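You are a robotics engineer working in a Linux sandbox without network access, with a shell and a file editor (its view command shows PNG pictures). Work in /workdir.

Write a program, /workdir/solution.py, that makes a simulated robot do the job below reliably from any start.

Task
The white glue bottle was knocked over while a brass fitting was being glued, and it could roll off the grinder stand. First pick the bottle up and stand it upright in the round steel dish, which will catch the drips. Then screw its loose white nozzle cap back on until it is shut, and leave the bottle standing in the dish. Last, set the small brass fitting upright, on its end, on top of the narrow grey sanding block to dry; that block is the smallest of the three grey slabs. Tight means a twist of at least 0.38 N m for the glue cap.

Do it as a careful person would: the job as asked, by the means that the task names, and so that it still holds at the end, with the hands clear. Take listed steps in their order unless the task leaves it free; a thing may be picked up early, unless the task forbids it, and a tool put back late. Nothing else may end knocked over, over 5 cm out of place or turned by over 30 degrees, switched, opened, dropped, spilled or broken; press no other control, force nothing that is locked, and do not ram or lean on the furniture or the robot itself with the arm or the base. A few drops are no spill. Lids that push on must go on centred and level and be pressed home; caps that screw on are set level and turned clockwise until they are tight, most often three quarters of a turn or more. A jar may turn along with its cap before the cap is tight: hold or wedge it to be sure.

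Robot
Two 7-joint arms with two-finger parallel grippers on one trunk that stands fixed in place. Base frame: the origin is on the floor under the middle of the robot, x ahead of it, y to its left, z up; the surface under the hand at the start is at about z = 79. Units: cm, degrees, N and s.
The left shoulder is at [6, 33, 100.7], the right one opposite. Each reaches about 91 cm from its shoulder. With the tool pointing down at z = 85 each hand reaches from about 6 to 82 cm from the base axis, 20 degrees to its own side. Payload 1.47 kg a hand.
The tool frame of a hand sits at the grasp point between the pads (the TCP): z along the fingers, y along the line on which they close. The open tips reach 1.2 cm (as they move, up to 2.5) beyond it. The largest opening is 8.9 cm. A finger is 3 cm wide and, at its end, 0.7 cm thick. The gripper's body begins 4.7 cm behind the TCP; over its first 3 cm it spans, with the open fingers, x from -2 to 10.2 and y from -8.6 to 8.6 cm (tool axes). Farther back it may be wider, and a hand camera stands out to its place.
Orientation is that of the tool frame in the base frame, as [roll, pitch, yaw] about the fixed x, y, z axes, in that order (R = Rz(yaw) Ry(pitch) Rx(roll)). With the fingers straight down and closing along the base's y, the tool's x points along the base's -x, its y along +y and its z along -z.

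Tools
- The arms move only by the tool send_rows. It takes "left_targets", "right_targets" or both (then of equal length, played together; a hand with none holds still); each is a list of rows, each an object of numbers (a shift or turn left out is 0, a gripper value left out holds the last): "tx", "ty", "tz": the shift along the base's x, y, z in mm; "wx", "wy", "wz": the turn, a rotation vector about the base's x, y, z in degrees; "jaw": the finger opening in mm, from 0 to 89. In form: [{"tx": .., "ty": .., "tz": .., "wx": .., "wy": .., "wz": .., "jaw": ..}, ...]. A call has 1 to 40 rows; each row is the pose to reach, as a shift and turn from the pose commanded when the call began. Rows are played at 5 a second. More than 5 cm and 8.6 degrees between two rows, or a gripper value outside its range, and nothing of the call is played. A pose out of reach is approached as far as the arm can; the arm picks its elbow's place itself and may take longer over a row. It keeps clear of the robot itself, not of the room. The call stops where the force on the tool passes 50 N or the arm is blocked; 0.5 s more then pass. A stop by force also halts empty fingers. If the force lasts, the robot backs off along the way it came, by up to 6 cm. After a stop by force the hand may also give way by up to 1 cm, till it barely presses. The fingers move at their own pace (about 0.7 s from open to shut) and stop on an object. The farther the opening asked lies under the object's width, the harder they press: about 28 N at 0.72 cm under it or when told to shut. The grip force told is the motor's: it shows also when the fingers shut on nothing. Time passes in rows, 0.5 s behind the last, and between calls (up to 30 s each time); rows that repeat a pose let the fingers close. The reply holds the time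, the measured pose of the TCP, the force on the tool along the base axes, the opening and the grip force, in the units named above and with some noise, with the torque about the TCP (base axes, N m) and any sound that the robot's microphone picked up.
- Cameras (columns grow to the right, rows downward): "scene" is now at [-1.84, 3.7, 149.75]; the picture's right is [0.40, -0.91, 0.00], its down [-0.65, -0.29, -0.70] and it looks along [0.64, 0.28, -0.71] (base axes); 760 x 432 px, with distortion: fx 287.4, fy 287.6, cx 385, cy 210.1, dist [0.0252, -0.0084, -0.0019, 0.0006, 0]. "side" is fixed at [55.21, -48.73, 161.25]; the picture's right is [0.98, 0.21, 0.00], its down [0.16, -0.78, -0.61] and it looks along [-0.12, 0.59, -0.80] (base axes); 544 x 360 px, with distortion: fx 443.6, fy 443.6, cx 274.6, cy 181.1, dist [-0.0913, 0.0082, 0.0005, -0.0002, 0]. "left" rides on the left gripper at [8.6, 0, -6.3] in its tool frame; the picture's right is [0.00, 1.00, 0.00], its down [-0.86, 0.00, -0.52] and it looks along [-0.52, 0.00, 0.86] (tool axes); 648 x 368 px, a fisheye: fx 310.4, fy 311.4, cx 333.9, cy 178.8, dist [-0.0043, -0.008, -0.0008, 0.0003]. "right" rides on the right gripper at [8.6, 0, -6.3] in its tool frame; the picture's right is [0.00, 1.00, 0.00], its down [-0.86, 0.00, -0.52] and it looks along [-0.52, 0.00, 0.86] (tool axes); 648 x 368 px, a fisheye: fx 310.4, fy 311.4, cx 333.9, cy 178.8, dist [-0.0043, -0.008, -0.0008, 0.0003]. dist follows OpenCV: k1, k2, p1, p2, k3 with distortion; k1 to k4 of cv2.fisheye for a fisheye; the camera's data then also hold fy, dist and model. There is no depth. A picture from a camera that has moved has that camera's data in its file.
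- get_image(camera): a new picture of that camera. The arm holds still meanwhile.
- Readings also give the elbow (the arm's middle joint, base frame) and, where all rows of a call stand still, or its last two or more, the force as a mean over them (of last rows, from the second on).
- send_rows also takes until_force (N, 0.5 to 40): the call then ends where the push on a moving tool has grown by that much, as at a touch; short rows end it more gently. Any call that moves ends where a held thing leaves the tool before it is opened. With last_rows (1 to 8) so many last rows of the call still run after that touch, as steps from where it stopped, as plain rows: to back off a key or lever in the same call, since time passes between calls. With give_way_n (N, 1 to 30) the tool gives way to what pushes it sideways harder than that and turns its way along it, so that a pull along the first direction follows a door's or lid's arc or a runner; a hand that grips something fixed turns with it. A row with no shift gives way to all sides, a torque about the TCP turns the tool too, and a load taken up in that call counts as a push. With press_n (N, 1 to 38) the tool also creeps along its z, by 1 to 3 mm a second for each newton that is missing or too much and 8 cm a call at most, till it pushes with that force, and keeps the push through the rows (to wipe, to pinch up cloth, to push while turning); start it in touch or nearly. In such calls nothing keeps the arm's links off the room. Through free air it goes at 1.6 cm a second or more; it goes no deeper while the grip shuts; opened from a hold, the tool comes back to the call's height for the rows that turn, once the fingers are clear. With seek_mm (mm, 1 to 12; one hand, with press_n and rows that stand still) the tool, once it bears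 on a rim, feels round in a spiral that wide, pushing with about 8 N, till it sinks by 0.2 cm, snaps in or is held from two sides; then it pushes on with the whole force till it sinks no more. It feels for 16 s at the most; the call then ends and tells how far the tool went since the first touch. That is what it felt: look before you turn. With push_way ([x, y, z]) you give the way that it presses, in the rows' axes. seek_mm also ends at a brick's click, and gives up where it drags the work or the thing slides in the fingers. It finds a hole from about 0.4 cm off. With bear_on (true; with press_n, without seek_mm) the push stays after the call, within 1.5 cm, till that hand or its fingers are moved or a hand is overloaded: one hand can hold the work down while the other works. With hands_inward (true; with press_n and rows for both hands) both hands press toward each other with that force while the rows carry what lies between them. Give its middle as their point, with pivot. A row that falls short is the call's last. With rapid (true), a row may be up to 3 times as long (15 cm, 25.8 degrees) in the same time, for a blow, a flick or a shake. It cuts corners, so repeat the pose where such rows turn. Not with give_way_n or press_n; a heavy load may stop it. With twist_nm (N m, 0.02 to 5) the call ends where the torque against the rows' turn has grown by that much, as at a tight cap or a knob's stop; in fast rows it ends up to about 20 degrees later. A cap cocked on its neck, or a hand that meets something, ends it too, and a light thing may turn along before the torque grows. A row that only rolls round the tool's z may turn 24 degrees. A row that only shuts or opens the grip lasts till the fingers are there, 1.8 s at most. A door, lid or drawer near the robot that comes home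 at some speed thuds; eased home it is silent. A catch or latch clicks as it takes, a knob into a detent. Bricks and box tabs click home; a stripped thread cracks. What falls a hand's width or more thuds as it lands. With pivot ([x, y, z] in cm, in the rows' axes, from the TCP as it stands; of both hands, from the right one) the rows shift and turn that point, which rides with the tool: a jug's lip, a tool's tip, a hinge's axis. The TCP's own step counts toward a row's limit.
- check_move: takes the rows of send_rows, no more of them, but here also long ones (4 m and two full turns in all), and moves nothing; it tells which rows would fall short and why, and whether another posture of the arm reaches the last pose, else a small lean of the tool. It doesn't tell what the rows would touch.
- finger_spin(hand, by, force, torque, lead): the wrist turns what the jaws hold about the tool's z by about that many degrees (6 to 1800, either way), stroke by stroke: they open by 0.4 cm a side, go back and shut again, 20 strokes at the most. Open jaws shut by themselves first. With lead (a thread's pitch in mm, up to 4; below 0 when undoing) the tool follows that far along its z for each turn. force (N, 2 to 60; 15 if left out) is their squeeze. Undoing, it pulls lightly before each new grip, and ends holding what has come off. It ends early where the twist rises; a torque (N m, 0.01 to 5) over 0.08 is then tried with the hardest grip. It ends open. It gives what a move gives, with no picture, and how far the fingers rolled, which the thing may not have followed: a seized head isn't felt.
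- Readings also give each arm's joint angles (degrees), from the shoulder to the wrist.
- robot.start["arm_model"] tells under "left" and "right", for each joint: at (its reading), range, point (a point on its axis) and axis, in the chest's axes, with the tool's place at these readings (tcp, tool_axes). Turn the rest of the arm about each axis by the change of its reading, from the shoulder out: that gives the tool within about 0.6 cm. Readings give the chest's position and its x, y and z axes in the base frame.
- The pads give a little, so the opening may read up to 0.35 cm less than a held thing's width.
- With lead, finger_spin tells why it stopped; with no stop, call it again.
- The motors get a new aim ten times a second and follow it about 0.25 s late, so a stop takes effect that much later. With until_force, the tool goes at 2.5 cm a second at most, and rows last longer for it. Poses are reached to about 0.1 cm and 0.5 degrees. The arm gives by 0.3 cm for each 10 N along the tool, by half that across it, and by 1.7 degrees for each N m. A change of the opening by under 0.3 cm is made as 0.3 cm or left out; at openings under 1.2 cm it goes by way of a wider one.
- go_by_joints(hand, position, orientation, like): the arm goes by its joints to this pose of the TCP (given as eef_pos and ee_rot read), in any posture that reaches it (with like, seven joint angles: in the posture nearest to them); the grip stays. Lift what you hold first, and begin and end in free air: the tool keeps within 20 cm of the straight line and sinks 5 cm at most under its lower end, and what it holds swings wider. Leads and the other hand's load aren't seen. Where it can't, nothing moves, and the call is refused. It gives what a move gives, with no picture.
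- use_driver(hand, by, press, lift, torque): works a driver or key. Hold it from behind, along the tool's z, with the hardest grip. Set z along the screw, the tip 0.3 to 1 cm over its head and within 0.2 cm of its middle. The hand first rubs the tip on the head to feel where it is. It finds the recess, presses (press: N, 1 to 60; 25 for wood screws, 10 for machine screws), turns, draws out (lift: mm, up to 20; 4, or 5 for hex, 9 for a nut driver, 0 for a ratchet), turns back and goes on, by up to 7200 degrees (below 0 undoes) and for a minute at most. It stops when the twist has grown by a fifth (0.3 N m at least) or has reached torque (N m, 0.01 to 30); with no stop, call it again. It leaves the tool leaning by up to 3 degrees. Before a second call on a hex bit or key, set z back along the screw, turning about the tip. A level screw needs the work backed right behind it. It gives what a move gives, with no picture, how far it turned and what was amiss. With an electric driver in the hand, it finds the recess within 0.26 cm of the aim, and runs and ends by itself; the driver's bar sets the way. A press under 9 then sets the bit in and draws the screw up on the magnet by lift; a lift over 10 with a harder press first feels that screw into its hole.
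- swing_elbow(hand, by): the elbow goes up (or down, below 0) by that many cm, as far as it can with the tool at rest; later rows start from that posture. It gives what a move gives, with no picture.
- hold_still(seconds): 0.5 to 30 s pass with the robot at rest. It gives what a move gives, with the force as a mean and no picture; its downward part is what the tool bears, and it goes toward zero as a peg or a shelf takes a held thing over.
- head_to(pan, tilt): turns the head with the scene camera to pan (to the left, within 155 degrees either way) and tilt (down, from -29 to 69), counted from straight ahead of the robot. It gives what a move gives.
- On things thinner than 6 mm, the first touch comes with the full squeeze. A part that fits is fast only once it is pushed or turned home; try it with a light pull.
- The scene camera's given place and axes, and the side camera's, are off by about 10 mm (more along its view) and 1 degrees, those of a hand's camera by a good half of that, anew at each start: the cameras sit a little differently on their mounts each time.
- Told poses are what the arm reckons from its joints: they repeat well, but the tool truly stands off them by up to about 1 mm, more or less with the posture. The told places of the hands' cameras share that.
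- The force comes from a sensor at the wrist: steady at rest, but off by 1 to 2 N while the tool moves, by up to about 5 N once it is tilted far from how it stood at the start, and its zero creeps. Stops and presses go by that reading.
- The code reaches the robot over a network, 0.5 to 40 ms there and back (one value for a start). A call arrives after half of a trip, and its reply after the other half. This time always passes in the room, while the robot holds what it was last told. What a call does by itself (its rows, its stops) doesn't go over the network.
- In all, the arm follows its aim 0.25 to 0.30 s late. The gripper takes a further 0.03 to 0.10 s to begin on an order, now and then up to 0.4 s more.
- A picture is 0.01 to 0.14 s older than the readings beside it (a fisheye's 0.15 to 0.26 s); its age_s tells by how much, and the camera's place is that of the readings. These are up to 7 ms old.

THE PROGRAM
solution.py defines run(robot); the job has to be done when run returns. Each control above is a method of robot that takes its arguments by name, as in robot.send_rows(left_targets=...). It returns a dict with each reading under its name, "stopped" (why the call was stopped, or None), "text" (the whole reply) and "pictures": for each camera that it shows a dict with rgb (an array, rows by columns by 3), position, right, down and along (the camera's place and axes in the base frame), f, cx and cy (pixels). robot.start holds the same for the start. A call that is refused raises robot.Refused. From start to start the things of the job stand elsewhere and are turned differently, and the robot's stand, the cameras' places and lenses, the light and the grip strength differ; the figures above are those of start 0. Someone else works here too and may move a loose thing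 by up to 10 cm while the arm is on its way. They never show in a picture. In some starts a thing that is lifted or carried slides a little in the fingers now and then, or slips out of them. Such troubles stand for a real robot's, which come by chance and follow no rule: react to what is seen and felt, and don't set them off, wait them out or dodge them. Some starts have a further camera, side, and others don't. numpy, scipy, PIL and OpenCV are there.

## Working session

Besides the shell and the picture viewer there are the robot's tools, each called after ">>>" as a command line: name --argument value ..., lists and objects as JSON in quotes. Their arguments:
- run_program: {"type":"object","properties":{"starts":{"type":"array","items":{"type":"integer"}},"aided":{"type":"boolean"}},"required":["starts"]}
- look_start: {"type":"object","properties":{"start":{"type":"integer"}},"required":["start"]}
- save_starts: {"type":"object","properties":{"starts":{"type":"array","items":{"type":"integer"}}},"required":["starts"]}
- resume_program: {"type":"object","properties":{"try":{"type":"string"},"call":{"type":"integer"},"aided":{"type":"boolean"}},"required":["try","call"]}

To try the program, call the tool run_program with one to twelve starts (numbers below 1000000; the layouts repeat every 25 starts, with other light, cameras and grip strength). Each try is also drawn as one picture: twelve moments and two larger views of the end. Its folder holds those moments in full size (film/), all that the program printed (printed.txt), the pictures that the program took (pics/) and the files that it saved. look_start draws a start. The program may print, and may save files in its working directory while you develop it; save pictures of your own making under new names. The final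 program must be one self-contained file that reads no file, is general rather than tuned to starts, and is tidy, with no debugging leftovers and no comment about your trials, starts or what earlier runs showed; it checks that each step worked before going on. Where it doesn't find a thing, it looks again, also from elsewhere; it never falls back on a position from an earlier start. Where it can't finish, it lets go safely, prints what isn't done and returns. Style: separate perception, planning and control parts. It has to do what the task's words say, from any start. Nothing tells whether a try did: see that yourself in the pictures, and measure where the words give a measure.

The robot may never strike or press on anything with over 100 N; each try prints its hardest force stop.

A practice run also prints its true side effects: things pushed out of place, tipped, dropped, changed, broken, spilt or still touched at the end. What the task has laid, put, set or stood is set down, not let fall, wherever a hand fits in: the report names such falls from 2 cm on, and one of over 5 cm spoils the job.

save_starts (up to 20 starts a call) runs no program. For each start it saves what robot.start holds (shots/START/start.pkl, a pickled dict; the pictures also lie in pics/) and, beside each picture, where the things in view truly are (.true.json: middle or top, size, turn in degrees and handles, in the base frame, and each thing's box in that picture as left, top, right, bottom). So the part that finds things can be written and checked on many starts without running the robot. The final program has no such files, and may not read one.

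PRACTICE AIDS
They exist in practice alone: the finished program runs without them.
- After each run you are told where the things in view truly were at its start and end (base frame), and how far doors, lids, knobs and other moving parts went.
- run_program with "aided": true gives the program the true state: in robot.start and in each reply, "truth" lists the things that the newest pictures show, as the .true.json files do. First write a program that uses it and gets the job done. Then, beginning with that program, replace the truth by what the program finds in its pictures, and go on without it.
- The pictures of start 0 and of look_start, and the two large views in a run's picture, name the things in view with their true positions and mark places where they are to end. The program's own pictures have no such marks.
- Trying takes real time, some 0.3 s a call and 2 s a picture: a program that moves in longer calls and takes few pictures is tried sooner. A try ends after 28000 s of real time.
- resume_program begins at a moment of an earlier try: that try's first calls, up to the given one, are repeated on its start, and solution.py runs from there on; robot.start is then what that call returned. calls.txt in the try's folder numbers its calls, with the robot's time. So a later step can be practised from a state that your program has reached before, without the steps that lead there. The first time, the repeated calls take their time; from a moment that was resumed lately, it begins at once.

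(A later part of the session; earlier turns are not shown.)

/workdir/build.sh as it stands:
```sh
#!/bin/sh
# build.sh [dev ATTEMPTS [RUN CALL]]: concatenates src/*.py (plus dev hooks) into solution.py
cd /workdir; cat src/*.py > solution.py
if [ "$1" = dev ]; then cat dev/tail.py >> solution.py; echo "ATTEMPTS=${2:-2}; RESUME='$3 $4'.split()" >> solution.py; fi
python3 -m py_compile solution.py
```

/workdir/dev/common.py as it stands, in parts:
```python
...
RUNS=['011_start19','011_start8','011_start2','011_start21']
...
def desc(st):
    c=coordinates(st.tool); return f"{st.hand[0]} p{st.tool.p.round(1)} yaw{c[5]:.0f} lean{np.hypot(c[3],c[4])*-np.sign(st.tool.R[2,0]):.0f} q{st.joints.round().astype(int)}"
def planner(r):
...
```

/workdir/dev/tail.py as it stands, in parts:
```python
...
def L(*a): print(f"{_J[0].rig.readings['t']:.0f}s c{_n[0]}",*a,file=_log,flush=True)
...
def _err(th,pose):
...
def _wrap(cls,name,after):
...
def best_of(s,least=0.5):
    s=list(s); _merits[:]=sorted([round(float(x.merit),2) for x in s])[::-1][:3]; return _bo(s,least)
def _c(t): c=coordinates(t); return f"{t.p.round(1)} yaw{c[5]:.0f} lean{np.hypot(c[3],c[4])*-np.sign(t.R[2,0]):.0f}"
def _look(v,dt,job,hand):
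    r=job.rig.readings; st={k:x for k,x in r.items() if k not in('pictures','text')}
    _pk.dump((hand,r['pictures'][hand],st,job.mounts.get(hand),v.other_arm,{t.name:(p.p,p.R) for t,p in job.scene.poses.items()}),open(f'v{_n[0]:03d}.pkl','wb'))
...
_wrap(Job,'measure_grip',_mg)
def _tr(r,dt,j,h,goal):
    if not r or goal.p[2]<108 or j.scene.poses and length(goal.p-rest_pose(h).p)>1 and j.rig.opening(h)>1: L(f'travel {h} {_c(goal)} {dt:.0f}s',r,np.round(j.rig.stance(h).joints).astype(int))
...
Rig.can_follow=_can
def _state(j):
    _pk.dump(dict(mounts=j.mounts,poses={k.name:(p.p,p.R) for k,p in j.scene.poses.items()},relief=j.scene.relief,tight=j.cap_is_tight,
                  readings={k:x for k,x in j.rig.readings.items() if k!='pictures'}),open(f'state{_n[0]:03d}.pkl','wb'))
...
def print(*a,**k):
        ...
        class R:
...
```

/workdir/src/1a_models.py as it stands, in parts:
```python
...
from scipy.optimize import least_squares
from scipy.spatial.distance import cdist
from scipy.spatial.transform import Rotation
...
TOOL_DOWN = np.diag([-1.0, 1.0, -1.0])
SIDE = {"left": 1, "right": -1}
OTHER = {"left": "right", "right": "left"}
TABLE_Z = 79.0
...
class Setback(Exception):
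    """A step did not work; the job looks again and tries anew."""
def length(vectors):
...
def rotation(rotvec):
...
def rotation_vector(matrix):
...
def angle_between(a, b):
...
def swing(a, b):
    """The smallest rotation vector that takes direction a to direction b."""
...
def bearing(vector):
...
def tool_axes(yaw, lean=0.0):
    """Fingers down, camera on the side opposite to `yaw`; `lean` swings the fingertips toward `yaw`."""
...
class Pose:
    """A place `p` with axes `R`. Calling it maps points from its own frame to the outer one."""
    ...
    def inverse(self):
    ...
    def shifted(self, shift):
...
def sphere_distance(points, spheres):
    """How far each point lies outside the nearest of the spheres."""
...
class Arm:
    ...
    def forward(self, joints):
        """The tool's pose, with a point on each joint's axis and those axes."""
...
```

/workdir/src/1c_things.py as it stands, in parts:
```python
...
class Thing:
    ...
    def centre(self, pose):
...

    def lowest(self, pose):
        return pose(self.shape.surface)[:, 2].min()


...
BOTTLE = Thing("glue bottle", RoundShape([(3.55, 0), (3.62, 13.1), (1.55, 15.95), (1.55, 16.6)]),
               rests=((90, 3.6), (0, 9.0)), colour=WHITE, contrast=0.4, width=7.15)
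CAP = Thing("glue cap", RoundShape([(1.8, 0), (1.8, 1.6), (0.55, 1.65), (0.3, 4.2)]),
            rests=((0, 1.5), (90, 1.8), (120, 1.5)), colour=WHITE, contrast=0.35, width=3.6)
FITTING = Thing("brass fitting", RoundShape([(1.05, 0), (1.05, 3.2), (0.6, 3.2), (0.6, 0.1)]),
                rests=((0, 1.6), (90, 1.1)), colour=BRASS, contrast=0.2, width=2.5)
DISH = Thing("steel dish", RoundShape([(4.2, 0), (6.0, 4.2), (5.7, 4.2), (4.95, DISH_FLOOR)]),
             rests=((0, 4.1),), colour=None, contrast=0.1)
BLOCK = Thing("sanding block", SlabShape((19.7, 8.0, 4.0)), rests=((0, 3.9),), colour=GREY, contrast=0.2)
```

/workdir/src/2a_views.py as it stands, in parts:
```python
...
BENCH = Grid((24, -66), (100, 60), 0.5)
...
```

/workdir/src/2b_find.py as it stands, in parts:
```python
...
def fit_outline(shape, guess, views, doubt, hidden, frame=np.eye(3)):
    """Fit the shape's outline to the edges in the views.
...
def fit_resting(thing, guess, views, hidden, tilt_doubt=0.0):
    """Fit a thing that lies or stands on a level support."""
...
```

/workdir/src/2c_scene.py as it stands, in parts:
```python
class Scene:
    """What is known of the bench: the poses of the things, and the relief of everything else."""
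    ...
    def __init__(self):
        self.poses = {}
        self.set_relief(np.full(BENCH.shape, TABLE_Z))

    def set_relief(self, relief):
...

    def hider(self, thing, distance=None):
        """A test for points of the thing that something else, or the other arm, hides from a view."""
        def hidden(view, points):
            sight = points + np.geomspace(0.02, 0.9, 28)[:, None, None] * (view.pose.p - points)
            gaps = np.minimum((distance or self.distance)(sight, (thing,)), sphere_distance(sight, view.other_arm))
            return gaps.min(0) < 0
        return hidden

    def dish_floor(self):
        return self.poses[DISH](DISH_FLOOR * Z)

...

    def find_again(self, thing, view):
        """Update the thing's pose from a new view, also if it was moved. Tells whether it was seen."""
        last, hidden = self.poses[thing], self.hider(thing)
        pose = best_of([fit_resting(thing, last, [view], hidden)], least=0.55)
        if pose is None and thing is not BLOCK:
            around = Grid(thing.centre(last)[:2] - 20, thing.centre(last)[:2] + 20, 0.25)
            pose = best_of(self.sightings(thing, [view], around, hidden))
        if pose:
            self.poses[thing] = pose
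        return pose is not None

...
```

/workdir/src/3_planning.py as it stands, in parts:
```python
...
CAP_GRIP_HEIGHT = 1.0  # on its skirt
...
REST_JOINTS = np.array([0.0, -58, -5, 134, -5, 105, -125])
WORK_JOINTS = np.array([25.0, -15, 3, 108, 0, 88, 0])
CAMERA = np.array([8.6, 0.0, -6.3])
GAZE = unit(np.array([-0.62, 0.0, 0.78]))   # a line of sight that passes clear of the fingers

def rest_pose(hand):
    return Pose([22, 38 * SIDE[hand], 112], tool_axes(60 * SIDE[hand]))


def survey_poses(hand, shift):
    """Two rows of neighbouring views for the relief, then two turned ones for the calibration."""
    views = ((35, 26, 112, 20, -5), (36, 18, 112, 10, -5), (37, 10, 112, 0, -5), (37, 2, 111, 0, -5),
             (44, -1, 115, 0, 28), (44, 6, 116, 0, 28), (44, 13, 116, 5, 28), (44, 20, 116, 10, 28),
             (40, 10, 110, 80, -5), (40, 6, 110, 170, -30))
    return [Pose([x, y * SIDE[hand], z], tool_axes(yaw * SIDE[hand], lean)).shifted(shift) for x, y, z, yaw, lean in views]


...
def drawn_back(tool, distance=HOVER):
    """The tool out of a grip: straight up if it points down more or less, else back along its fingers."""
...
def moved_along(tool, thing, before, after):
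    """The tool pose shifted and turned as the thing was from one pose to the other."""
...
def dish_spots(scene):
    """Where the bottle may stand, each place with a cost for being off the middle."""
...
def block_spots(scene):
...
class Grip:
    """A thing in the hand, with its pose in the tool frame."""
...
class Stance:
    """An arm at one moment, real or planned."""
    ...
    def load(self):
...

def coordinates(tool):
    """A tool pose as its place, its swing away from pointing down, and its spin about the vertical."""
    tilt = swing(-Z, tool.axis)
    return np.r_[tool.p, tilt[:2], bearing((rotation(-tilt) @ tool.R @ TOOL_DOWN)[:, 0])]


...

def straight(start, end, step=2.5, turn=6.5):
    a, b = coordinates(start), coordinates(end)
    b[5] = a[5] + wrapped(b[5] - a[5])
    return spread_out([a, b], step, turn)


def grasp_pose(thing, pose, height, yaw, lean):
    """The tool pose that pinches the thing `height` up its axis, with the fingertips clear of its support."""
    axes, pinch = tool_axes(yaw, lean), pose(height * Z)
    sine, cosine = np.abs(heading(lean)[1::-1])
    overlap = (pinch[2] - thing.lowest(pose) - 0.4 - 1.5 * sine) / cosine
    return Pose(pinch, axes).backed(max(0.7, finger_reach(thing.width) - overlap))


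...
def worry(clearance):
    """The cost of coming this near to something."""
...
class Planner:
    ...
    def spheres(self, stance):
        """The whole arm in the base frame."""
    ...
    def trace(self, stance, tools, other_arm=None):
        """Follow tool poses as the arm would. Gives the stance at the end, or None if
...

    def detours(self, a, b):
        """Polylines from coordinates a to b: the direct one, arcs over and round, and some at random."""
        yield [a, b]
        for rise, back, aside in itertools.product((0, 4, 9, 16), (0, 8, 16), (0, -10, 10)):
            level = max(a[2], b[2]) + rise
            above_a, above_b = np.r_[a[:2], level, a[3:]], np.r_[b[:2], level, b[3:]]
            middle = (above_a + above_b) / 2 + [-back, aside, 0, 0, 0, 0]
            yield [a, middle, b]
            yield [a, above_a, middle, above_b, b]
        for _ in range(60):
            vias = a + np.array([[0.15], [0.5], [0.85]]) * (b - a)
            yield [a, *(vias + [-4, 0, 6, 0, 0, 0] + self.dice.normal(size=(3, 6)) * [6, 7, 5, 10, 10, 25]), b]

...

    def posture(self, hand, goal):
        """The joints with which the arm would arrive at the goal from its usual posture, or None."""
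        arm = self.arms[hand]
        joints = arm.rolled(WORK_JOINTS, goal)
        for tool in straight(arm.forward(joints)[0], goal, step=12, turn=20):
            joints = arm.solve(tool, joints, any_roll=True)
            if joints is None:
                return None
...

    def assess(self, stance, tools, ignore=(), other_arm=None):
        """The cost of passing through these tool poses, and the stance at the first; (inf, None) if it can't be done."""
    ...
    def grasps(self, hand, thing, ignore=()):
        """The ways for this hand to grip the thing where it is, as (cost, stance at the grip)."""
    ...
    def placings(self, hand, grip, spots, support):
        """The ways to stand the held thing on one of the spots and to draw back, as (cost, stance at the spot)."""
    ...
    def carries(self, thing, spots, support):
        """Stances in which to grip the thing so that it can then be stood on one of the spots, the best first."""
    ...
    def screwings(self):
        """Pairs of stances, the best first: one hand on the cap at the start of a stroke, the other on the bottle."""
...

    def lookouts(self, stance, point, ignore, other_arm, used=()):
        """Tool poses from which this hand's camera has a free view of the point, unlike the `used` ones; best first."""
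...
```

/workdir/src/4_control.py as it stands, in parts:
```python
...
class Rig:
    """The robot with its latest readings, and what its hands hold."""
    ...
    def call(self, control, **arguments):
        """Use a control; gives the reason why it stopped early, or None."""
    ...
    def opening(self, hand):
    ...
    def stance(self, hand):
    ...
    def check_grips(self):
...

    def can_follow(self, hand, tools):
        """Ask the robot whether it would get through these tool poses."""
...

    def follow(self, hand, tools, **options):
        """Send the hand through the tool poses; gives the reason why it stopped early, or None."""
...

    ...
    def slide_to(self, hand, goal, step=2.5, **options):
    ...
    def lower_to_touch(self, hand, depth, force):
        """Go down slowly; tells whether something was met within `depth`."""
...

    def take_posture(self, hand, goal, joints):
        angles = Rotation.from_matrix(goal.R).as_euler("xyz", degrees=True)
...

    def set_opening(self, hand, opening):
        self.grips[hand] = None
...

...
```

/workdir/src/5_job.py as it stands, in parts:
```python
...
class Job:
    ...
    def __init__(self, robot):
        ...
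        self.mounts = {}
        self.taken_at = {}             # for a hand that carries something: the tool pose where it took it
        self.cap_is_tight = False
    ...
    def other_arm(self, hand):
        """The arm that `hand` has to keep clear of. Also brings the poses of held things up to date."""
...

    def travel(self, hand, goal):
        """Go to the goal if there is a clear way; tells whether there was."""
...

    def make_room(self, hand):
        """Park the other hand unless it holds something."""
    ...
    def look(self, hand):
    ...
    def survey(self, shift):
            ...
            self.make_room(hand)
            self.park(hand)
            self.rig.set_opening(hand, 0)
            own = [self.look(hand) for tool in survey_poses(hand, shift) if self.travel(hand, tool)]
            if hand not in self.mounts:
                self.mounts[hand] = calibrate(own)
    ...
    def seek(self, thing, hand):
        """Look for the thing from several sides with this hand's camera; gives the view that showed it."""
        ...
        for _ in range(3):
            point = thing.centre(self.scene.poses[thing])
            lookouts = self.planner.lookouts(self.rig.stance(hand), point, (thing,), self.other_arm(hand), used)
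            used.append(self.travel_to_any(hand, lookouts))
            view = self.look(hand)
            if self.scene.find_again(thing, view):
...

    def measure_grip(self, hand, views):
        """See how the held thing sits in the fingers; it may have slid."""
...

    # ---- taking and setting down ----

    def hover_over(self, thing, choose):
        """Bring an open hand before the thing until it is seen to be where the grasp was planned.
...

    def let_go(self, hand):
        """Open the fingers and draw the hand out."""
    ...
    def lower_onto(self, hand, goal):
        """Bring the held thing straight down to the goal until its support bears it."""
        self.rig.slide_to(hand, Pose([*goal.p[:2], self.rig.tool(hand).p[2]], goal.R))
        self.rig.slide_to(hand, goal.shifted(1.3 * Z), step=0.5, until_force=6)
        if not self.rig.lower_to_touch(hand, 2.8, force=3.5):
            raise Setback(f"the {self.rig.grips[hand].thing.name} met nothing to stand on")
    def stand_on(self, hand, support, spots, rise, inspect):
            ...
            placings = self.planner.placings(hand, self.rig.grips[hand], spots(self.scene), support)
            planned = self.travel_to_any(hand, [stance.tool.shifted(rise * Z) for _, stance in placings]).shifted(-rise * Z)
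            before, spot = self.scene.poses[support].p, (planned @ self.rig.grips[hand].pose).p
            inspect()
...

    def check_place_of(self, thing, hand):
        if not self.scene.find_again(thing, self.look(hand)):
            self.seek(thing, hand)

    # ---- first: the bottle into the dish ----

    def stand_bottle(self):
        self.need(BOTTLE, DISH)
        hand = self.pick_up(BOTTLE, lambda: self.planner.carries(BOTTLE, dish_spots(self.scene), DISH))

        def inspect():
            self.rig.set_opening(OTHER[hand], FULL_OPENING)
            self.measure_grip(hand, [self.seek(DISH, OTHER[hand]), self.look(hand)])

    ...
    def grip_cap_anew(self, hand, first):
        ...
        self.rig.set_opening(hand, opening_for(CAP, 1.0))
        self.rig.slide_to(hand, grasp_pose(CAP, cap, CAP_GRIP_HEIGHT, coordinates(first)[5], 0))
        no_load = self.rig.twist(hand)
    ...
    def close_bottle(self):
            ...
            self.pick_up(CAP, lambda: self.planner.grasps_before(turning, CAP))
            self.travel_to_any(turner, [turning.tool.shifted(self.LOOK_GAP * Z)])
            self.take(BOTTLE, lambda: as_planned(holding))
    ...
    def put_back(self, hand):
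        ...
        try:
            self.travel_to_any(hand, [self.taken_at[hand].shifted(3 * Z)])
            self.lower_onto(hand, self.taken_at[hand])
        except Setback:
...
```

View /tmp/a.png

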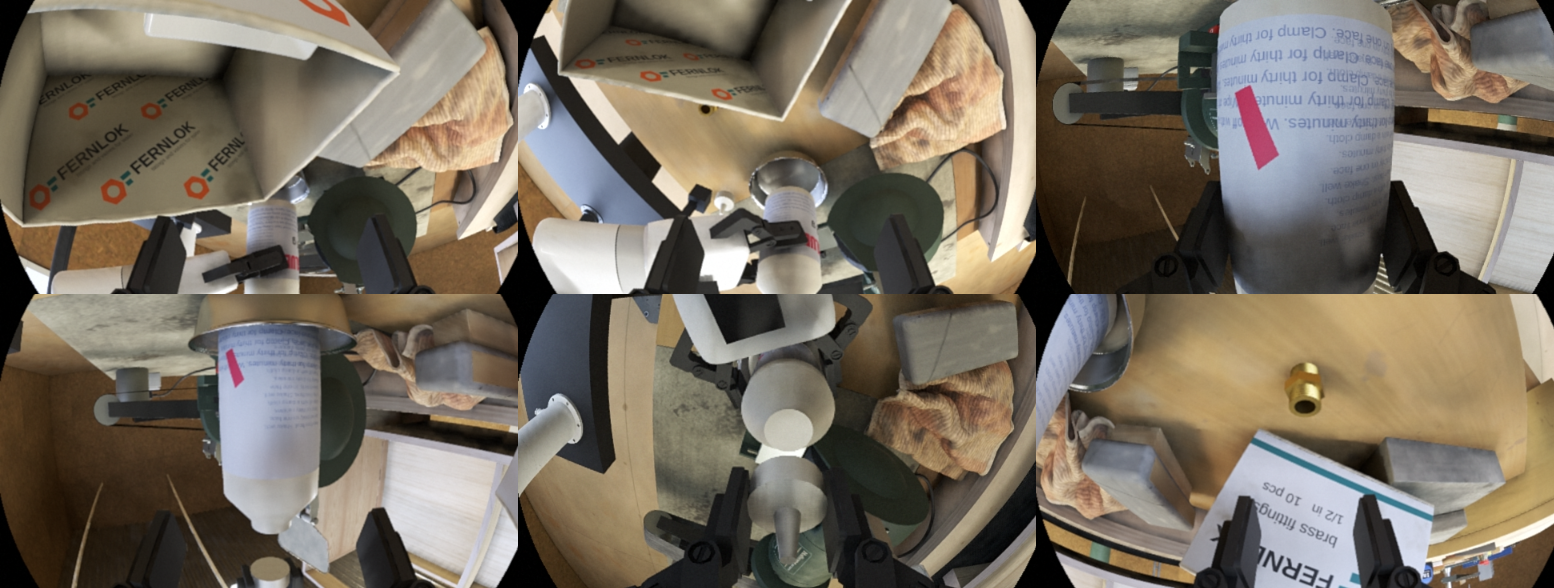

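```bash
cd /workdir; cp -r src dev/src_v1; python3 - <<'EOF'
def sub(p,pairs):
    s=open(p).read()
    for a,b in pairs:
        if isinstance(a,tuple): i=s.index(a[0]); k=s.index(a[1],i) if a[1] else len(s); s=s[:i]+b+s[k:]
        else:
            assert a in s,a; s=s.replace(a,b)
    open(p,'w').write(s)
open('dev/ed.py','w').write('''def sub(p,pairs):
    s=open(p).read()
    for a,b in pairs:
        if isinstance(a,tuple): i=s.index(a[0]); k=s.index(a[1],i) if a[1] else len(s); s=s[:i]+b+s[k:]
        else:
            assert a in s,a; s=s.replace(a,b)
    open(p,'w').write(s)
''')
sub('src/1a_models.py',[("from scipy.spatial.distance import cdist","from scipy.sparse.csgraph import dijkstra\nfrom scipy.spatial.distance import cdist")])
sub('src/2c_scene.py',[
("        self.set_relief(np.full(BENCH.shape, TABLE_Z))\n",
 "        self.set_relief(np.where(BENCH.xy[..., 0] < 56, TABLE_Z + 22, TABLE_Z + 34))   # until the bench is seen\n"),
(("    def hider(self","    def dish_floor"),'''    def hides(self, thing, points, eye, other_arm, distance=None):
        """Which points of the thing something else, or the other arm, hides from the eye."""
        sight = points + np.geomspace(0.03, 0.95, 36)[:, None, None] * (eye - points)
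        return np.minimum((distance or self.distance)(sight, (thing,)), sphere_distance(sight, other_arm)).min(0) < 0

    def hider(self, thing, distance=None):
        return lambda view, points: self.hides(thing, points, view.pose.p, view.other_arm, distance)

'''),
("    def find_again(self, thing, view):",'''    def is_still_there(self, thing, view):
        pose = best_of([fit_resting(thing, self.poses[thing], [view], self.hider(thing))], least=0.4)
        return pose is not None and thing.is_near(pose, self.poses[thing])

    def find_again(self, thing, view):''')])
sub('src/1c_things.py',[("    def lowest(self, pose):",'''    def is_near(self, a, b):
        return length(self.centre(a) - self.centre(b)) < 0.8 and angle_between(a.axis, b.axis) < 1 + 50 / self.shape.height

    def lowest(self, pose):''')])
sub('src/3_planning.py',[
("CAMERA = np","LEVERS = np.array([0.8, 0.8, 0.6, 0.6, 0.3, 0.4, 0.2])   # about how far the arm sweeps for a degree of each joint\nCAMERA = np"),
(("def rest_pose(hand):","def survey_poses"),""),
(("def coordinates(tool):","def grasp_pose("),'''def straight(start, end, step=2.5, turn=6.5):
    """Tool poses in small steps from one pose to another, without the first."""
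    shift, rotvec = end.p - start.p, rotation_vector(end.R @ start.R.T)
    count = int(max(length(shift) / step, length(rotvec) / turn)) + 1
    return [Pose(start.p + part * shift, rotation(part * rotvec) @ start.R) for part in np.arange(1, count + 1) / count]


def between(a, b, sweep):
    """Joint angles in steps of at most `sweep` from a to b, without the first."""
    return np.linspace(a, b, int(length((b - a) * LEVERS) / sweep) + 2)[1:]


'''),
(("    def detours(self","    def posture(self"),'''    def onward(self, stance, tool):
        """The stance after a straight move to a tool pose nearby, or None."""
        return self.trace(stance, straight(stance.tool, tool))[0]

    def at_joints(self, stance, joints):
        return replace(stance, tool=self.arms[stance.hand].forward(joints)[0], joints=joints)

    def way(self, stance, goal, other_arm, margin=3.0):
        """Joint angles that lead to `goal` with a margin to everything, less of it near the ends; or None.
        It is the shortest clear line through a roadmap of random postures."""
        def clearance(joints):
            there = self.at_joints(stance, joints)
            if stance.load() == (BOTTLE,) and (there.tool @ stance.grip.pose).tilt > 100:   # it would drip
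                return -np.inf
            return self.clearance(self.spheres(there), stance.load(), other_arm)

        def is_clear(joints):
            return clearance(joints) >= min(margin, *(at_ends - 0.3 + 0.06 * length((ends - joints) * LEVERS)))

        ends = np.array([stance.joints, goal])
        at_ends = np.array([clearance(joints) for joints in ends])
        on_line = ends[0] + self.dice.uniform(-0.2, 1.2, (250, 1)).clip(0, 1) * (ends[1] - ends[0])
        aside = self.dice.normal(size=(250, 7)) * self.dice.uniform(1, 12, (250, 1)) / LEVERS
        nodes, checked = ends, set()
        costs = np.array([[0, 1.0], [1.0, 0]])
        for _ in range(500):
            distances, previous = dijkstra(costs, indices=1, return_predecessors=True)
            if distances[0] == np.inf:
                if len(nodes) > 2:
                    return None
                nodes = np.array([*ends, *filter(is_clear, (on_line + aside).clip(*self.arms[stance.hand].limits)), goal])
                costs = cdist(nodes * LEVERS, nodes * LEVERS) + 4
                continue
            path = [0]
            while path[-1] != 1:
                path.append(previous[path[-1]])
            for a, b in zip(path, path[1:]):
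                if (a, b) not in checked and not all(map(is_clear, self.dice.permutation(between(nodes[a], nodes[b], 2.0)))):
                    costs[a, b] = costs[b, a] = np.inf
                    break
                checked.add((a, b))
            else:
                return nodes[path]
        return None

'''),
(("    def lookouts(self",None),'''    def lookouts(self, stance, thing, other_arm, used=()):
        """Stances in which this hand's camera has a free view of the thing, unlike the `used` ones; best first."""
        pose, found = self.scene.poses[thing], []
        points = pose(thing.shape.surface) + 0.3 * Z
        for yaw, lean, distance in itertools.product(range(0, 360, 30), (-20, 0, 20), (25, 32, 39)):
            axes = tool_axes(yaw, lean)
            tool = Pose(thing.centre(pose) - axes @ (CAMERA + distance * GAZE), axes)
            cost, there = self.assess(stance, [tool], (), other_arm)
            if there:
                cost += worry(self.clearance(self.spheres(there), (), other_arm) / 3)
                cost += 6 * self.scene.hides(thing, points, tool(CAMERA), other_arm).mean()
                cost += sum(max(0, 5 - length(tool(CAMERA) - old.tool(CAMERA)) / 4) for old in used)
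                found.append((cost + length(there.joints - stance.joints) / 300 + distance / 30, there))
        return [there for cost, there in sorted(found, key=lambda item: item[0]) if cost < np.inf]


'''),
])
s=open('src/3_planning.py').read()
# a tidier roadmap search
i=s.index("        ends = np.array([stance.joints, goal])"); k=s.index("    def posture(self")
s=s[:i]+'''        def passable(a, b):
            return all(map(is_clear, self.dice.permutation(between(a, b, 2.0))))

        ends = np.array([stance.joints, goal])
        at_ends = np.array([clearance(joints) for joints in ends])
        if passable(*ends):
            return ends
        on_line = ends[0] + self.dice.uniform(-0.2, 1.2, (300, 1)).clip(0, 1) * (ends[1] - ends[0])
        aside = self.dice.normal(size=(300, 7)) * self.dice.uniform(1, 12, (300, 1)) / LEVERS
        postures = (on_line + aside).clip(*self.arms[stance.hand].limits)
        return shortest_line(np.array([*ends, *filter(is_clear, postures)]), passable)

'''+s[k:]
s=s.replace("def grasp_pose(",'''def shortest_line(nodes, passable):
    """The corners of the shortest passable line from the first of these postures to the second, or None."""
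    costs, passed = cdist(nodes * LEVERS, nodes * LEVERS) + 4, set()
    for _ in range(600):
        distances, following = dijkstra(costs, indices=1, return_predecessors=True)
        if distances[0] == np.inf:
            break
        path = [0]
        while path[-1] != 1:
            path.append(following[path[-1]])
        for a, b in zip(path, path[1:]):
            if (a, b) not in passed and not passable(nodes[a], nodes[b]):
                costs[a, b] = costs[b, a] = np.inf
                break
            passed.add((a, b))
        else:
            return nodes[path]
    return None


def grasp_pose(''',1)
open('src/3_planning.py','w').write(s)

sub('src/4_control.py',[
(("    def can_follow(self","    def follow(self"),""),
(("    def take_posture(self","    def set_opening"),'''    def take_posture(self, stance):
        """Go to a stance nearby by the joints; tells whether the robot agreed to."""
        angles = Rotation.from_matrix(stance.tool.R).as_euler("xyz", degrees=True)
        try:
            stopped = self.call("go_by_joints", hand=stance.hand, position=stance.tool.p.tolist(),
                                orientation=angles.tolist(), like=stance.joints.tolist())
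        except Setback:
            return False
        self.check_grips()
        if stopped:
            raise Setback(f"the {stance.hand} hand did not get through its move: {stopped}")
        return True

''')])

sub('src/5_job.py',[
("# for a hand that carries something: the tool pose where it took it","# for a hand that carries something: its stance where it took it"),
(("    def travel(self","    def make_room("),'''    def travel(self, goal):
        """Bring an arm into the planned stance if there is a clear way; tells whether there was."""
        for _ in range(2):
            now = self.rig.stance(goal.hand)
            corners = self.planner.way(now, goal.joints, self.other_arm(goal.hand))
            if corners is not None:
                hops = [self.planner.at_joints(now, joints)
                        for a, b in zip(corners, corners[1:]) for joints in between(a, b, 25.0)]
                if all(map(self.rig.take_posture, hops[:-1] + [goal])):
                    return True
        return False

    def travel_to_any(self, goals):
        for goal in itertools.islice(filter(None, goals), 4):
            if self.travel(goal):
                return goal
        raise Setback("there is no clear way for the hand")

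    def park(self, hand):
        now = self.rig.stance(hand)
        if np.abs(now.joints - REST_JOINTS).max() > 5:
            self.travel_to_any([self.planner.at_joints(now, REST_JOINTS)])

'''),
("            own = [self.look(hand) for tool in survey_poses(hand, shift) if self.travel(hand, tool)]\n",
 "            stances = [Stance(hand, tool, 0, None, self.planner.posture(hand, tool)) for tool in survey_poses(hand, shift)]\n"
 "            own = [self.look(hand) for stance in stances if stance.joints is not None and self.travel(stance)]\n"),
("            self.park(hand)\n            self.rig.set_opening(hand, 0)","            self.rig.set_opening(hand, 0)"),
(("            point = thing.centre(self.scene.poses[thing])","            view = self.look(hand)"),
 '''            used.append(self.travel_to_any(self.planner.lookouts(self.rig.stance(hand), thing, self.other_arm(hand), used)))
'''),
(("    def measure_grip(self","    # ---- taking"),'''    def check_place_of(self, thing, hand):
        if not self.scene.find_again(thing, self.look(hand)):
            self.seek(thing, hand)

    def measure_grip(self, hand, views):
        """See how the held thing sits in the fingers; it may have slid."""
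        grip, tool = self.rig.grips[hand], self.rig.tool(hand)
        pose = best_of([fit_outline(grip.thing.shape, tool @ grip.pose, views, (0.5, 0.08, 0.5, 1, 5, 1),
                                    self.scene.hider(grip.thing), tool.R)], least=0.4)
        if pose:
            self.rig.grips[hand] = Grip(grip.thing, tool.inverse() @ pose)

'''),
(("    def hover_over(self","    def let_go("),'''    def hover_before(self, grasps):
        """Bring an open hand before the first of the planned grasps to which there is a way; gives that one."""
        for grasp in grasps[:4]:
            self.make_room(grasp.hand)
            self.rig.set_opening(grasp.hand, grasp.opening)
            hover = self.planner.onward(grasp, drawn_back(grasp.tool))
            if hover and self.travel(hover):
                return grasp
        raise Setback("there is no clear way to grip it")

    def take(self, thing, plan):
        """Grip the thing in a stance from `plan`. It is looked at from close by,
        and again between the open fingers, since someone may move it. Gives the hand."""
        for _ in range(5):
            planned_for, grasp = self.scene.poses[thing], self.hover_before(plan())
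            hand = grasp.hand
            if not self.scene.find_again(thing, self.look(hand)):
                self.seek(thing, hand)
            elif thing.is_near(planned_for, self.scene.poses[thing]):
                tool = moved_along(grasp.tool, thing, planned_for, self.scene.poses[thing])
                self.rig.slide_to(hand, drawn_back(tool))
                blocked = self.rig.follow(hand, straight(drawn_back(tool), tool, step=0.5), until_force=8)
                if not blocked and self.scene.is_still_there(thing, self.look(hand)):
                    self.rig.grip(hand, thing, self.scene.poses[thing])
                    return hand
                self.rig.slide_to(hand, drawn_back(tool), step=1.0)
                self.check_place_of(thing, hand)
        raise Setback(f"the {thing.name} could not be gripped")

    def pick_up(self, thing, plan):
        hand = self.take(thing, plan)
        self.taken_at[hand] = self.rig.stance(hand)
        self.rig.slide_to(hand, self.rig.tool(hand).shifted(2 * Z), step=0.5)
        self.measure_grip(hand, [self.look(hand)])
        self.rig.slide_to(hand, self.rig.tool(hand).shifted(3 * Z), step=1.0)
        return hand

'''),
('''        self.rig.slide_to(hand, goal.shifted(1.3 * Z), step=0.5, until_force=6)
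        if not self.rig.lower_to_touch(hand, 2.8, force=3.5):''','''        self.rig.slide_to(hand, goal.shifted(2 * Z), step=0.5, until_force=6)
        if not self.rig.lower_to_touch(hand, 4.0, force=3.5):'''),
("            planned = self.travel_to_any(hand, [stance.tool.shifted(rise * Z) for _, stance in placings]).shifted(-rise * Z)\n",
 "            above = (self.planner.onward(stance, stance.tool.shifted(rise * Z)) for _, stance in placings)\n"
 "            planned = self.travel_to_any(above).tool.shifted(-rise * Z)\n"),
('''    def check_place_of(self, thing, hand):
        if not self.scene.find_again(thing, self.look(hand)):
            self.seek(thing, hand)

    # ---- first''','''    # ---- first'''),
("grasp_pose(CAP, cap, CAP_GRIP_HEIGHT, coordinates(first)[5], 0)","grasp_pose(CAP, cap, CAP_GRIP_HEIGHT, bearing(-first.R[:, 0]), 0)"),
("self.travel_to_any(turner, [turning.tool.shifted(self.LOOK_GAP * Z)])","self.travel_to_any([self.planner.onward(turning, turning.tool.shifted(self.LOOK_GAP * Z))])"),
('''            self.travel_to_any(hand, [self.taken_at[hand].shifted(3 * Z)])
            self.lower_onto(hand, self.taken_at[hand])''','''            taken = self.taken_at[hand]
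            self.travel_to_any([self.planner.onward(taken, taken.tool.shifted(4 * Z))])
            self.lower_onto(hand, taken.tool)'''),
])
sub('dev/tail.py',[
(("def _c(t):","def _look("),'''def _c(t):
    sw=swing(-Z,t.axis); return f"{t.p.round(1)} yaw{bearing((rotation(-sw)@t.R@TOOL_DOWN)[:,0]):.0f} lean{length(sw)*-np.sign(t.R[2,0]):.0f}"
'''),
(("def _tr(","def _state("),'''def _tr(r,dt,j,g):
    q=j.rig.stance(g.hand).joints
    if not r or np.abs(q-g.joints).max()>6 or j.scene.poses and np.abs(g.joints-REST_JOINTS).max()>1 and j.rig.opening(g.hand)>1:
        L(f'travel {g.hand} {_c(g.tool)} {dt:.0f}s',r,q.round().astype(int),'off',round(np.abs(q-g.joints).max()))
_wrap(Job,'travel',_tr)
_rc=Rig.call
def _call2(rig,control,**k):
    try: return _rc(rig,control,**k)
    except Setback as e: L(e); raise
Rig.call=_call2
_wrap(Scene,'is_still_there',lambda r,dt,s,th,v:L('still',th.name,r,_merits,_err(th,s.poses[th])))
''')])
sub('dev/common.py',[("    c=coordinates(st.tool); return","    sw=swing(-Z,st.tool.axis); c=np.r_[0,0,0,sw[:2],bearing((rotation(-sw)@st.tool.R@TOOL_DOWN)[:,0])]; return")])
EOF
cat > /tmp/t6.py <<'EOF'
exec(open('/workdir/dev/common.py').read())
def show(pl,a,b,oa,name):
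    t=time.time(); w=pl.way(a,b.joints,oa); print('  ',name,desc(b),None if w is None else (len(w),round(length(np.diff(w,axis=0)*LEVERS).sum()),round(length((w[0]-w[-1])*LEVERS))),f'{time.time()-t:.1f}s')
for r in RUNS:
    pl,S=planner(r); print(r)
    rest={h:pl.at_joints(Stance(h,None,8.9),REST_JOINTS) for h in SIDE}; oa={h:pl.spheres(rest[OTHER[h]]) for h in SIDE}
    if r==RUNS[0]:
        pl0=Planner(pl.arms,Scene())
        for h in SIDE:
            a=replace(rest[h],opening=0)
            for t in survey_poses(h,np.zeros(3)):
                b=Stance(h,t,0,None,pl0.posture(h,t))
                if b.joints is None: print('none',t.p); continue
                if h=='left': show(pl0,a,b,oa[h],'survey')
                a=b
            show(pl0,a,rest[h],oa[h],'park')
    g=pl.carries(BOTTLE,dish_spots(S),DISH)[0]; h=g.hand; show(pl,rest[h],pl.onward(g,drawn_back(g.tool)),oa[h],'hover')
    grip=Grip(BOTTLE,g.tool.inverse()@S.poses[BOTTLE]); a=pl.onward(replace(g,grip=grip,opening=7.15),g.tool.shifted(5*Z))
    e=pl.placings(h,grip,dish_spots(S),DISH)[0][1]; b=pl.onward(e,e.tool.shifted(5*Z)); show(pl,a,b,oa[h],'carry')
    S.poses[BOTTLE]=b.tool@grip.pose; o=OTHER[h]
    for l in pl.lookouts(rest[o],DISH,pl.spheres(b))[:2]: show(pl,rest[o],l,pl.spheres(b),'look')
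    S.poses[BOTTLE]=e.tool@grip.pose
    show(pl,pl.onward(replace(e,grip=None,opening=8.4),drawn_back(e.tool)),rest[h],oa[h],'park')
    T,H=pl.screwings()[0]; T=pl.onward(T,T.tool.shifted(5*Z)); print('   turn',desc(T))
    show(pl,rest[H.hand],pl.onward(H,drawn_back(H.tool)),pl.spheres(T),'hold')
    g=pl.carries(FITTING,block_spots(S),BLOCK)[0]; h=g.hand
    grip=Grip(FITTING,g.tool.inverse()@S.poses[FITTING]); a=pl.onward(replace(g,grip=grip,opening=2.5),g.tool.shifted(5*Z))
    e=pl.placings(h,grip,block_spots(S),BLOCK)[0][1]; show(pl,a,pl.onward(e,e.tool.shifted(4*Z)),oa[h],'fitting')
EOF
python3 /tmp/t6.py
```

```text
011_start19
   survey l p[ 35.  26. 112.] yaw20 lean-5 q[  21  -30   -6  119    0   95 -145] (2, 30, 30) 0.0s
   survey l p[ 36.  18. 112.] yaw10 lean-5 q[  24  -23    0  114    3   94 -146] (2, 8, 8) 0.0s
   survey l p[ 37.  10. 112.] yaw0 lean-5 q[  27  -14    6  105    4   92 -147] (2, 10, 10) 0.0s
   survey l p[ 37.   2. 111.] yaw0 lean-5 q[  31   -4   12   97    4   90 -138] (2, 10, 10) 0.0s
   survey l p[ 44.  -1. 115.] yaw0 lean28 q[  29   -9   20  104  -19   66 -126] (2, 14, 14) 0.0s
   survey l p[ 44.   6. 116.] yaw0 lean28 q[  27  -19   14  113  -15   65 -135] (2, 10, 10) 0.0s
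   survey l p[ 44.  13. 116.] yaw5 lean28 q[  24  -26    9  119  -14   65 -138] (2, 8, 8) 0.0s
   survey l p[ 44.  20. 116.] yaw10 lean28 q[  22  -32    4  124  -15   66 -141] (2, 7, 7) 0.0s
   survey l p[ 40.  10. 110.] yaw80 lean-5 q[ 27 -15   4 111   6  82 -70] (2, 23, 23) 0.0s
   survey l p[ 40.   6. 110.] yaw170 lean-30 q[ 26 -29  16 132 -10  51  36] (2, 31, 31) 0.0s
   park l p[ 22.3  36.8 111.5] yaw59 lean-1 q[   0  -58   -5  134   -5  105 -125] (2, 51, 51) 0.0s
   park r p[ 22.3 -36.8 111.5] yaw-59 lean-1 q[   0  -58   -5  134   -5  105 -125] (2, 51, 51) 0.0s
   hover r p[40.1  5.  92.3] yaw-0 lean-21 q[  32   22   12   95   10   79 -140] (2, 75, 75) 0.0s
   carry r p[ 39.2 -28.   94.4] yaw-60 lean69 q[ 17 -11  30 151 -60  80 -40] (3, 60, 55) 0.7s
   look l p[51.  -8.7 98.6] yaw-120 lean20 q[30 26  8 82 17 71 91] (2, 91, 91) 0.1s
   look l p[ 48.  -13.8  94.9] yaw-120 lean20 q[33 29 11 84 16 64 96] (2, 94, 94) 0.1s
   park r p[ 22.3 -36.8 111.5] yaw-59 lean-1 q[   0  -58   -5  134   -5  105 -125] (3, 62, 61) 0.3s
   turn r p[ 39.5 -28.6 104.8] yaw105 lean-0 q[ 19 -28  -9 130  -4  78  87]
   hold l p[ 43.8 -21.2  94.5] yaw-120 lean62 q[28 35 15 90 63 63 64] (2, 95, 95) 0.1s
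   fitting l p[69.5 -5.3 93.1] yaw12 lean25 q[  33   46    4   62  -26   57 -121] (3, 35, 32) 0.5s
011_start8
   hover r p[35.1  5.1 92.3] yaw-0 lean-21 q[  33   16   14  104   12   75 -137] (2, 69, 69) 0.0s
   carry r p[ 44.3 -14.9  94.3] yaw-48 lean69 q[ 24   7  33 132 -68  86 -39] (3, 45, 39) 0.4s
   look l p[ 52.6  -1.8 105.3] yaw-120 lean-0 q[30 22  9 75 -3 84 99] (2, 90, 90) 0.0s
   look l p[ 44.8 -21.8 109.2] yaw90 lean-20 q[ 40  29  16  64   4  72 -38] (2, 91, 91) 0.0s
   park r p[ 22.3 -36.8 111.5] yaw-59 lean-1 q[   0  -58   -5  134   -5  105 -125] (3, 77, 74) 0.5s
   turn r p[ 44.8 -15.4 104.8] yaw-60 lean-0 q[ 24 -10   1 115   0  76 -96]
   hold l p[ 35.7 -15.4  93.4] yaw0 lean69 q[ 39  26  45 118 -94  82 -46] (3, 95, 87) 2.0s
   fitting l p[67.1 -3.7 93.1] yaw30 lean25 q[  35   45    5   63  -30   66 -101] (4, 50, 47) 0.5s
011_start2
   hover r p[45.2 10.  92.3] yaw-0 lean-21 q[  34   38   12   70    7   87 -137] (2, 91, 91) 0.0s
   carry r p[59.7 -6.5 94.3] yaw-24 lean69 q[ 26  19  19 117 -94  65 -49] (3, 50, 48) 0.6s
   look l p[ 60.3   8.9 105.3] yaw-90 lean-0 q[ 23  25   1  70   0  85 114] (2, 92, 92) 0.1s
   look l p[48.8 13.2 98.5] yaw-60 lean20 q[ 26 -11  -5 131  16  45 130] (2, 71, 71) 0.1s
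   park r p[ 22.3 -36.8 111.5] yaw-59 lean-1 q[   0  -58   -5  134   -5  105 -125] (3, 77, 76) 0.7s
   turn r p[ 60.3  -6.7 104.8] yaw-90 lean-0 q[ 24  27   2  68  -1  85 -64]
   hold l p[51.3 -6.7 93.4] yaw0 lean69 q[  33   17   23  122 -105   57  -46] (3, 84, 79) 1.8s
   fitting l p[77.1  2.  93.1] yaw138 lean-25 q[ 20  50   2  58   9  49 -25] (3, 68, 56) 0.7s
011_start21
   hover r p[40.  10.  92.3] yaw-0 lean-21 q[  35   30   14   84    9   81 -135] (2, 83, 83) 0.0s
   carry r p[ 48.9 -11.3  94.4] yaw-60 lean69 q[ 35  24  21 109 -64  98 -40] (3, 39, 34) 0.6s
   look l p[ 57.6   1.7 105.3] yaw-120 lean-0 q[27 27  6 66 -3 87 93] (2, 94, 94) 0.1s
   look l p[58.3  2.9 94.9] yaw-120 lean20 q[22 29  1 83 21 72 76] (3, 89, 89) 0.8s
   park r p[ 22.3 -36.8 111.6] yaw-59 lean-1 q[   0  -58   -5  134   -5  105 -125] (3, 90, 88) 0.8s
   turn r p[ 49.2 -11.9 104.8] yaw-60 lean-0 q[ 24   0   2 104   0  76 -94]
   hold l p[ 40.1 -11.9  93.4] yaw0 lean69 q[ 34  20  42 123 -96  74 -46] (4, 88, 81) 4.0s
   fitting l p[72.3  1.1 92.9] yaw33 lean25 q[  31   51    2   53  -26   67 -106] (3, 71, 50) 0.5s
```

```bash
cd /workdir; ./build.sh dev 2
```

```text
(no output)
```

>>> run_program --starts '[0]' --aided true

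```text
start 0: the program ran to its end; ended at 452 s after 312 calls; force stops 0; side effects: none; picture: runs/014_start0/film.png
truly, at the start (base frame, cm): wood glue bottle middle [39.3, 10.1, 82.6], turned -90.0 degrees; steel parts dish middle [52.9, -10.7, 81.1], turned -174.0 degrees; brass fitting middle [50.0, 6.0, 80.6], turned -90.0 degrees; grey sanding block middle [73.2, 1.6, 84.0], turned -145.0 degrees; fittings box middle [60.2, 16.6, 89.0], turned -57.0 degrees; eye shield middle [62.0, -18.4, 106.1], turned to 0.0 degrees (shut 100.0, open 0.0); tool rest middle [53.6, -18.5, 88.0], slid to 0.0 (shut 0.0, open 2.2); clear fittings pack middle [66.1, 16.1, 86.8], turned -57.0 degrees; concrete paver middle [57.4, 33.7, 81.5], turned -57.0 degrees; tool rest clamp knob middle [52.7, -22.1, 87.1], turned to 180.0 degrees (shut 0.0, open 180.0); glue cap middle [40.0, -10.0, 81.1], turned -90.0 degrees; grey lapping stone middle [63.5, 37.7, 85.5], turned -31.0 degrees; grinding wheel middle [64.2, -18.7, 89.7], turned to 0.0 degrees (shut 0.0, open 360.0); belt roller middle [37.9, -40.3, 87.9], turned to 0.0 degrees (shut 0.0, open 360.0); grinder switch middle [55.7, -29.5, 82.1], turned to -14.0 degrees (shut -14.0, open 14.0); wide pine packer middle [73.2, 1.8, 80.5], turned -145.0 degrees
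truly, at the end (base frame, cm): wood glue bottle middle [52.5, -10.9, 88.7], turned 141.0 degrees; steel parts dish middle [52.9, -10.7, 81.1], turned -174.0 degrees; brass fitting middle [74.9, 2.8, 87.6], turned -116.0 degrees; grey sanding block middle [73.2, 1.6, 84.0], turned -145.0 degrees; eye shield middle [62.0, -18.4, 106.1], turned to 0.0 degrees (shut 100.0, open 0.0); wide pine packer middle [73.2, 1.8, 80.5], turned -145.0 degrees; clear fittings pack middle [66.1, 16.1, 86.8], turned -57.0 degrees; orange rag middle [77.4, -10.2, 83.1], its own corners [[68.6, -5.3, 79.5], [67.3, -14.6, 79.2], [88.5, -18.3, 80.3], [87.2, 2.5, 81.0]], 49% lying open; glue cap middle [52.5, -10.9, 99.2], turned -6.0 degrees; fittings box middle [60.2, 16.6, 89.0], turned -57.0 degrees; grinding wheel middle [64.2, -18.7, 89.7], turned to 0.0 degrees (shut 0.0, open 360.0); belt roller middle [37.9, -40.3, 87.9], turned to 0.0 degrees (shut 0.0, open 360.0); tool rest middle [53.6, -18.5, 88.0], slid to 0.0 (shut 0.0, open 2.2); tool rest clamp knob middle [52.7, -22.1, 87.1], turned to 180.0 degrees (shut 0.0, open 180.0); grey lapping stone middle [63.5, 37.7, 85.5], turned -31.0 degrees; quench pot middle [42.0, -60.0, 83.5], turned -90.0 degrees
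truly, parts that move: eye shield turns from 100 (shut) to 0 (open) degrees: 0 at the start, 0 to 0 on the way, 0 at the end; tool rest slides from 0 (shut) to 22 (open) mm: 0 at the start, 0 to 0 on the way, 0 at the end; tool rest clamp knob turns from 0 (shut) to 180 (open) degrees: 180 at the start, 180 to 180 on the way, 180 at the end; grinding wheel turns from 0 (shut) to 360 (open) degrees: 0 at the start, 0 to 0 on the way, 0 at the end; belt roller turns from 0 (shut) to 360 (open) degrees: 0 at the start, 0 to 0 on the way, 0 at the end; grinder switch turns from -14 (shut) to 14 (open) degrees: -14 at the start, -14 to -14 on the way, -14 at the end
done: stand the glue bottle in the dish
cap tightened to 0.58 N m
done: screw the cap on
setback: the brass fitting is not in the left hand
done: stand the brass fitting on the block
while drawing back: the left hand did not get through its move: it fell short
```

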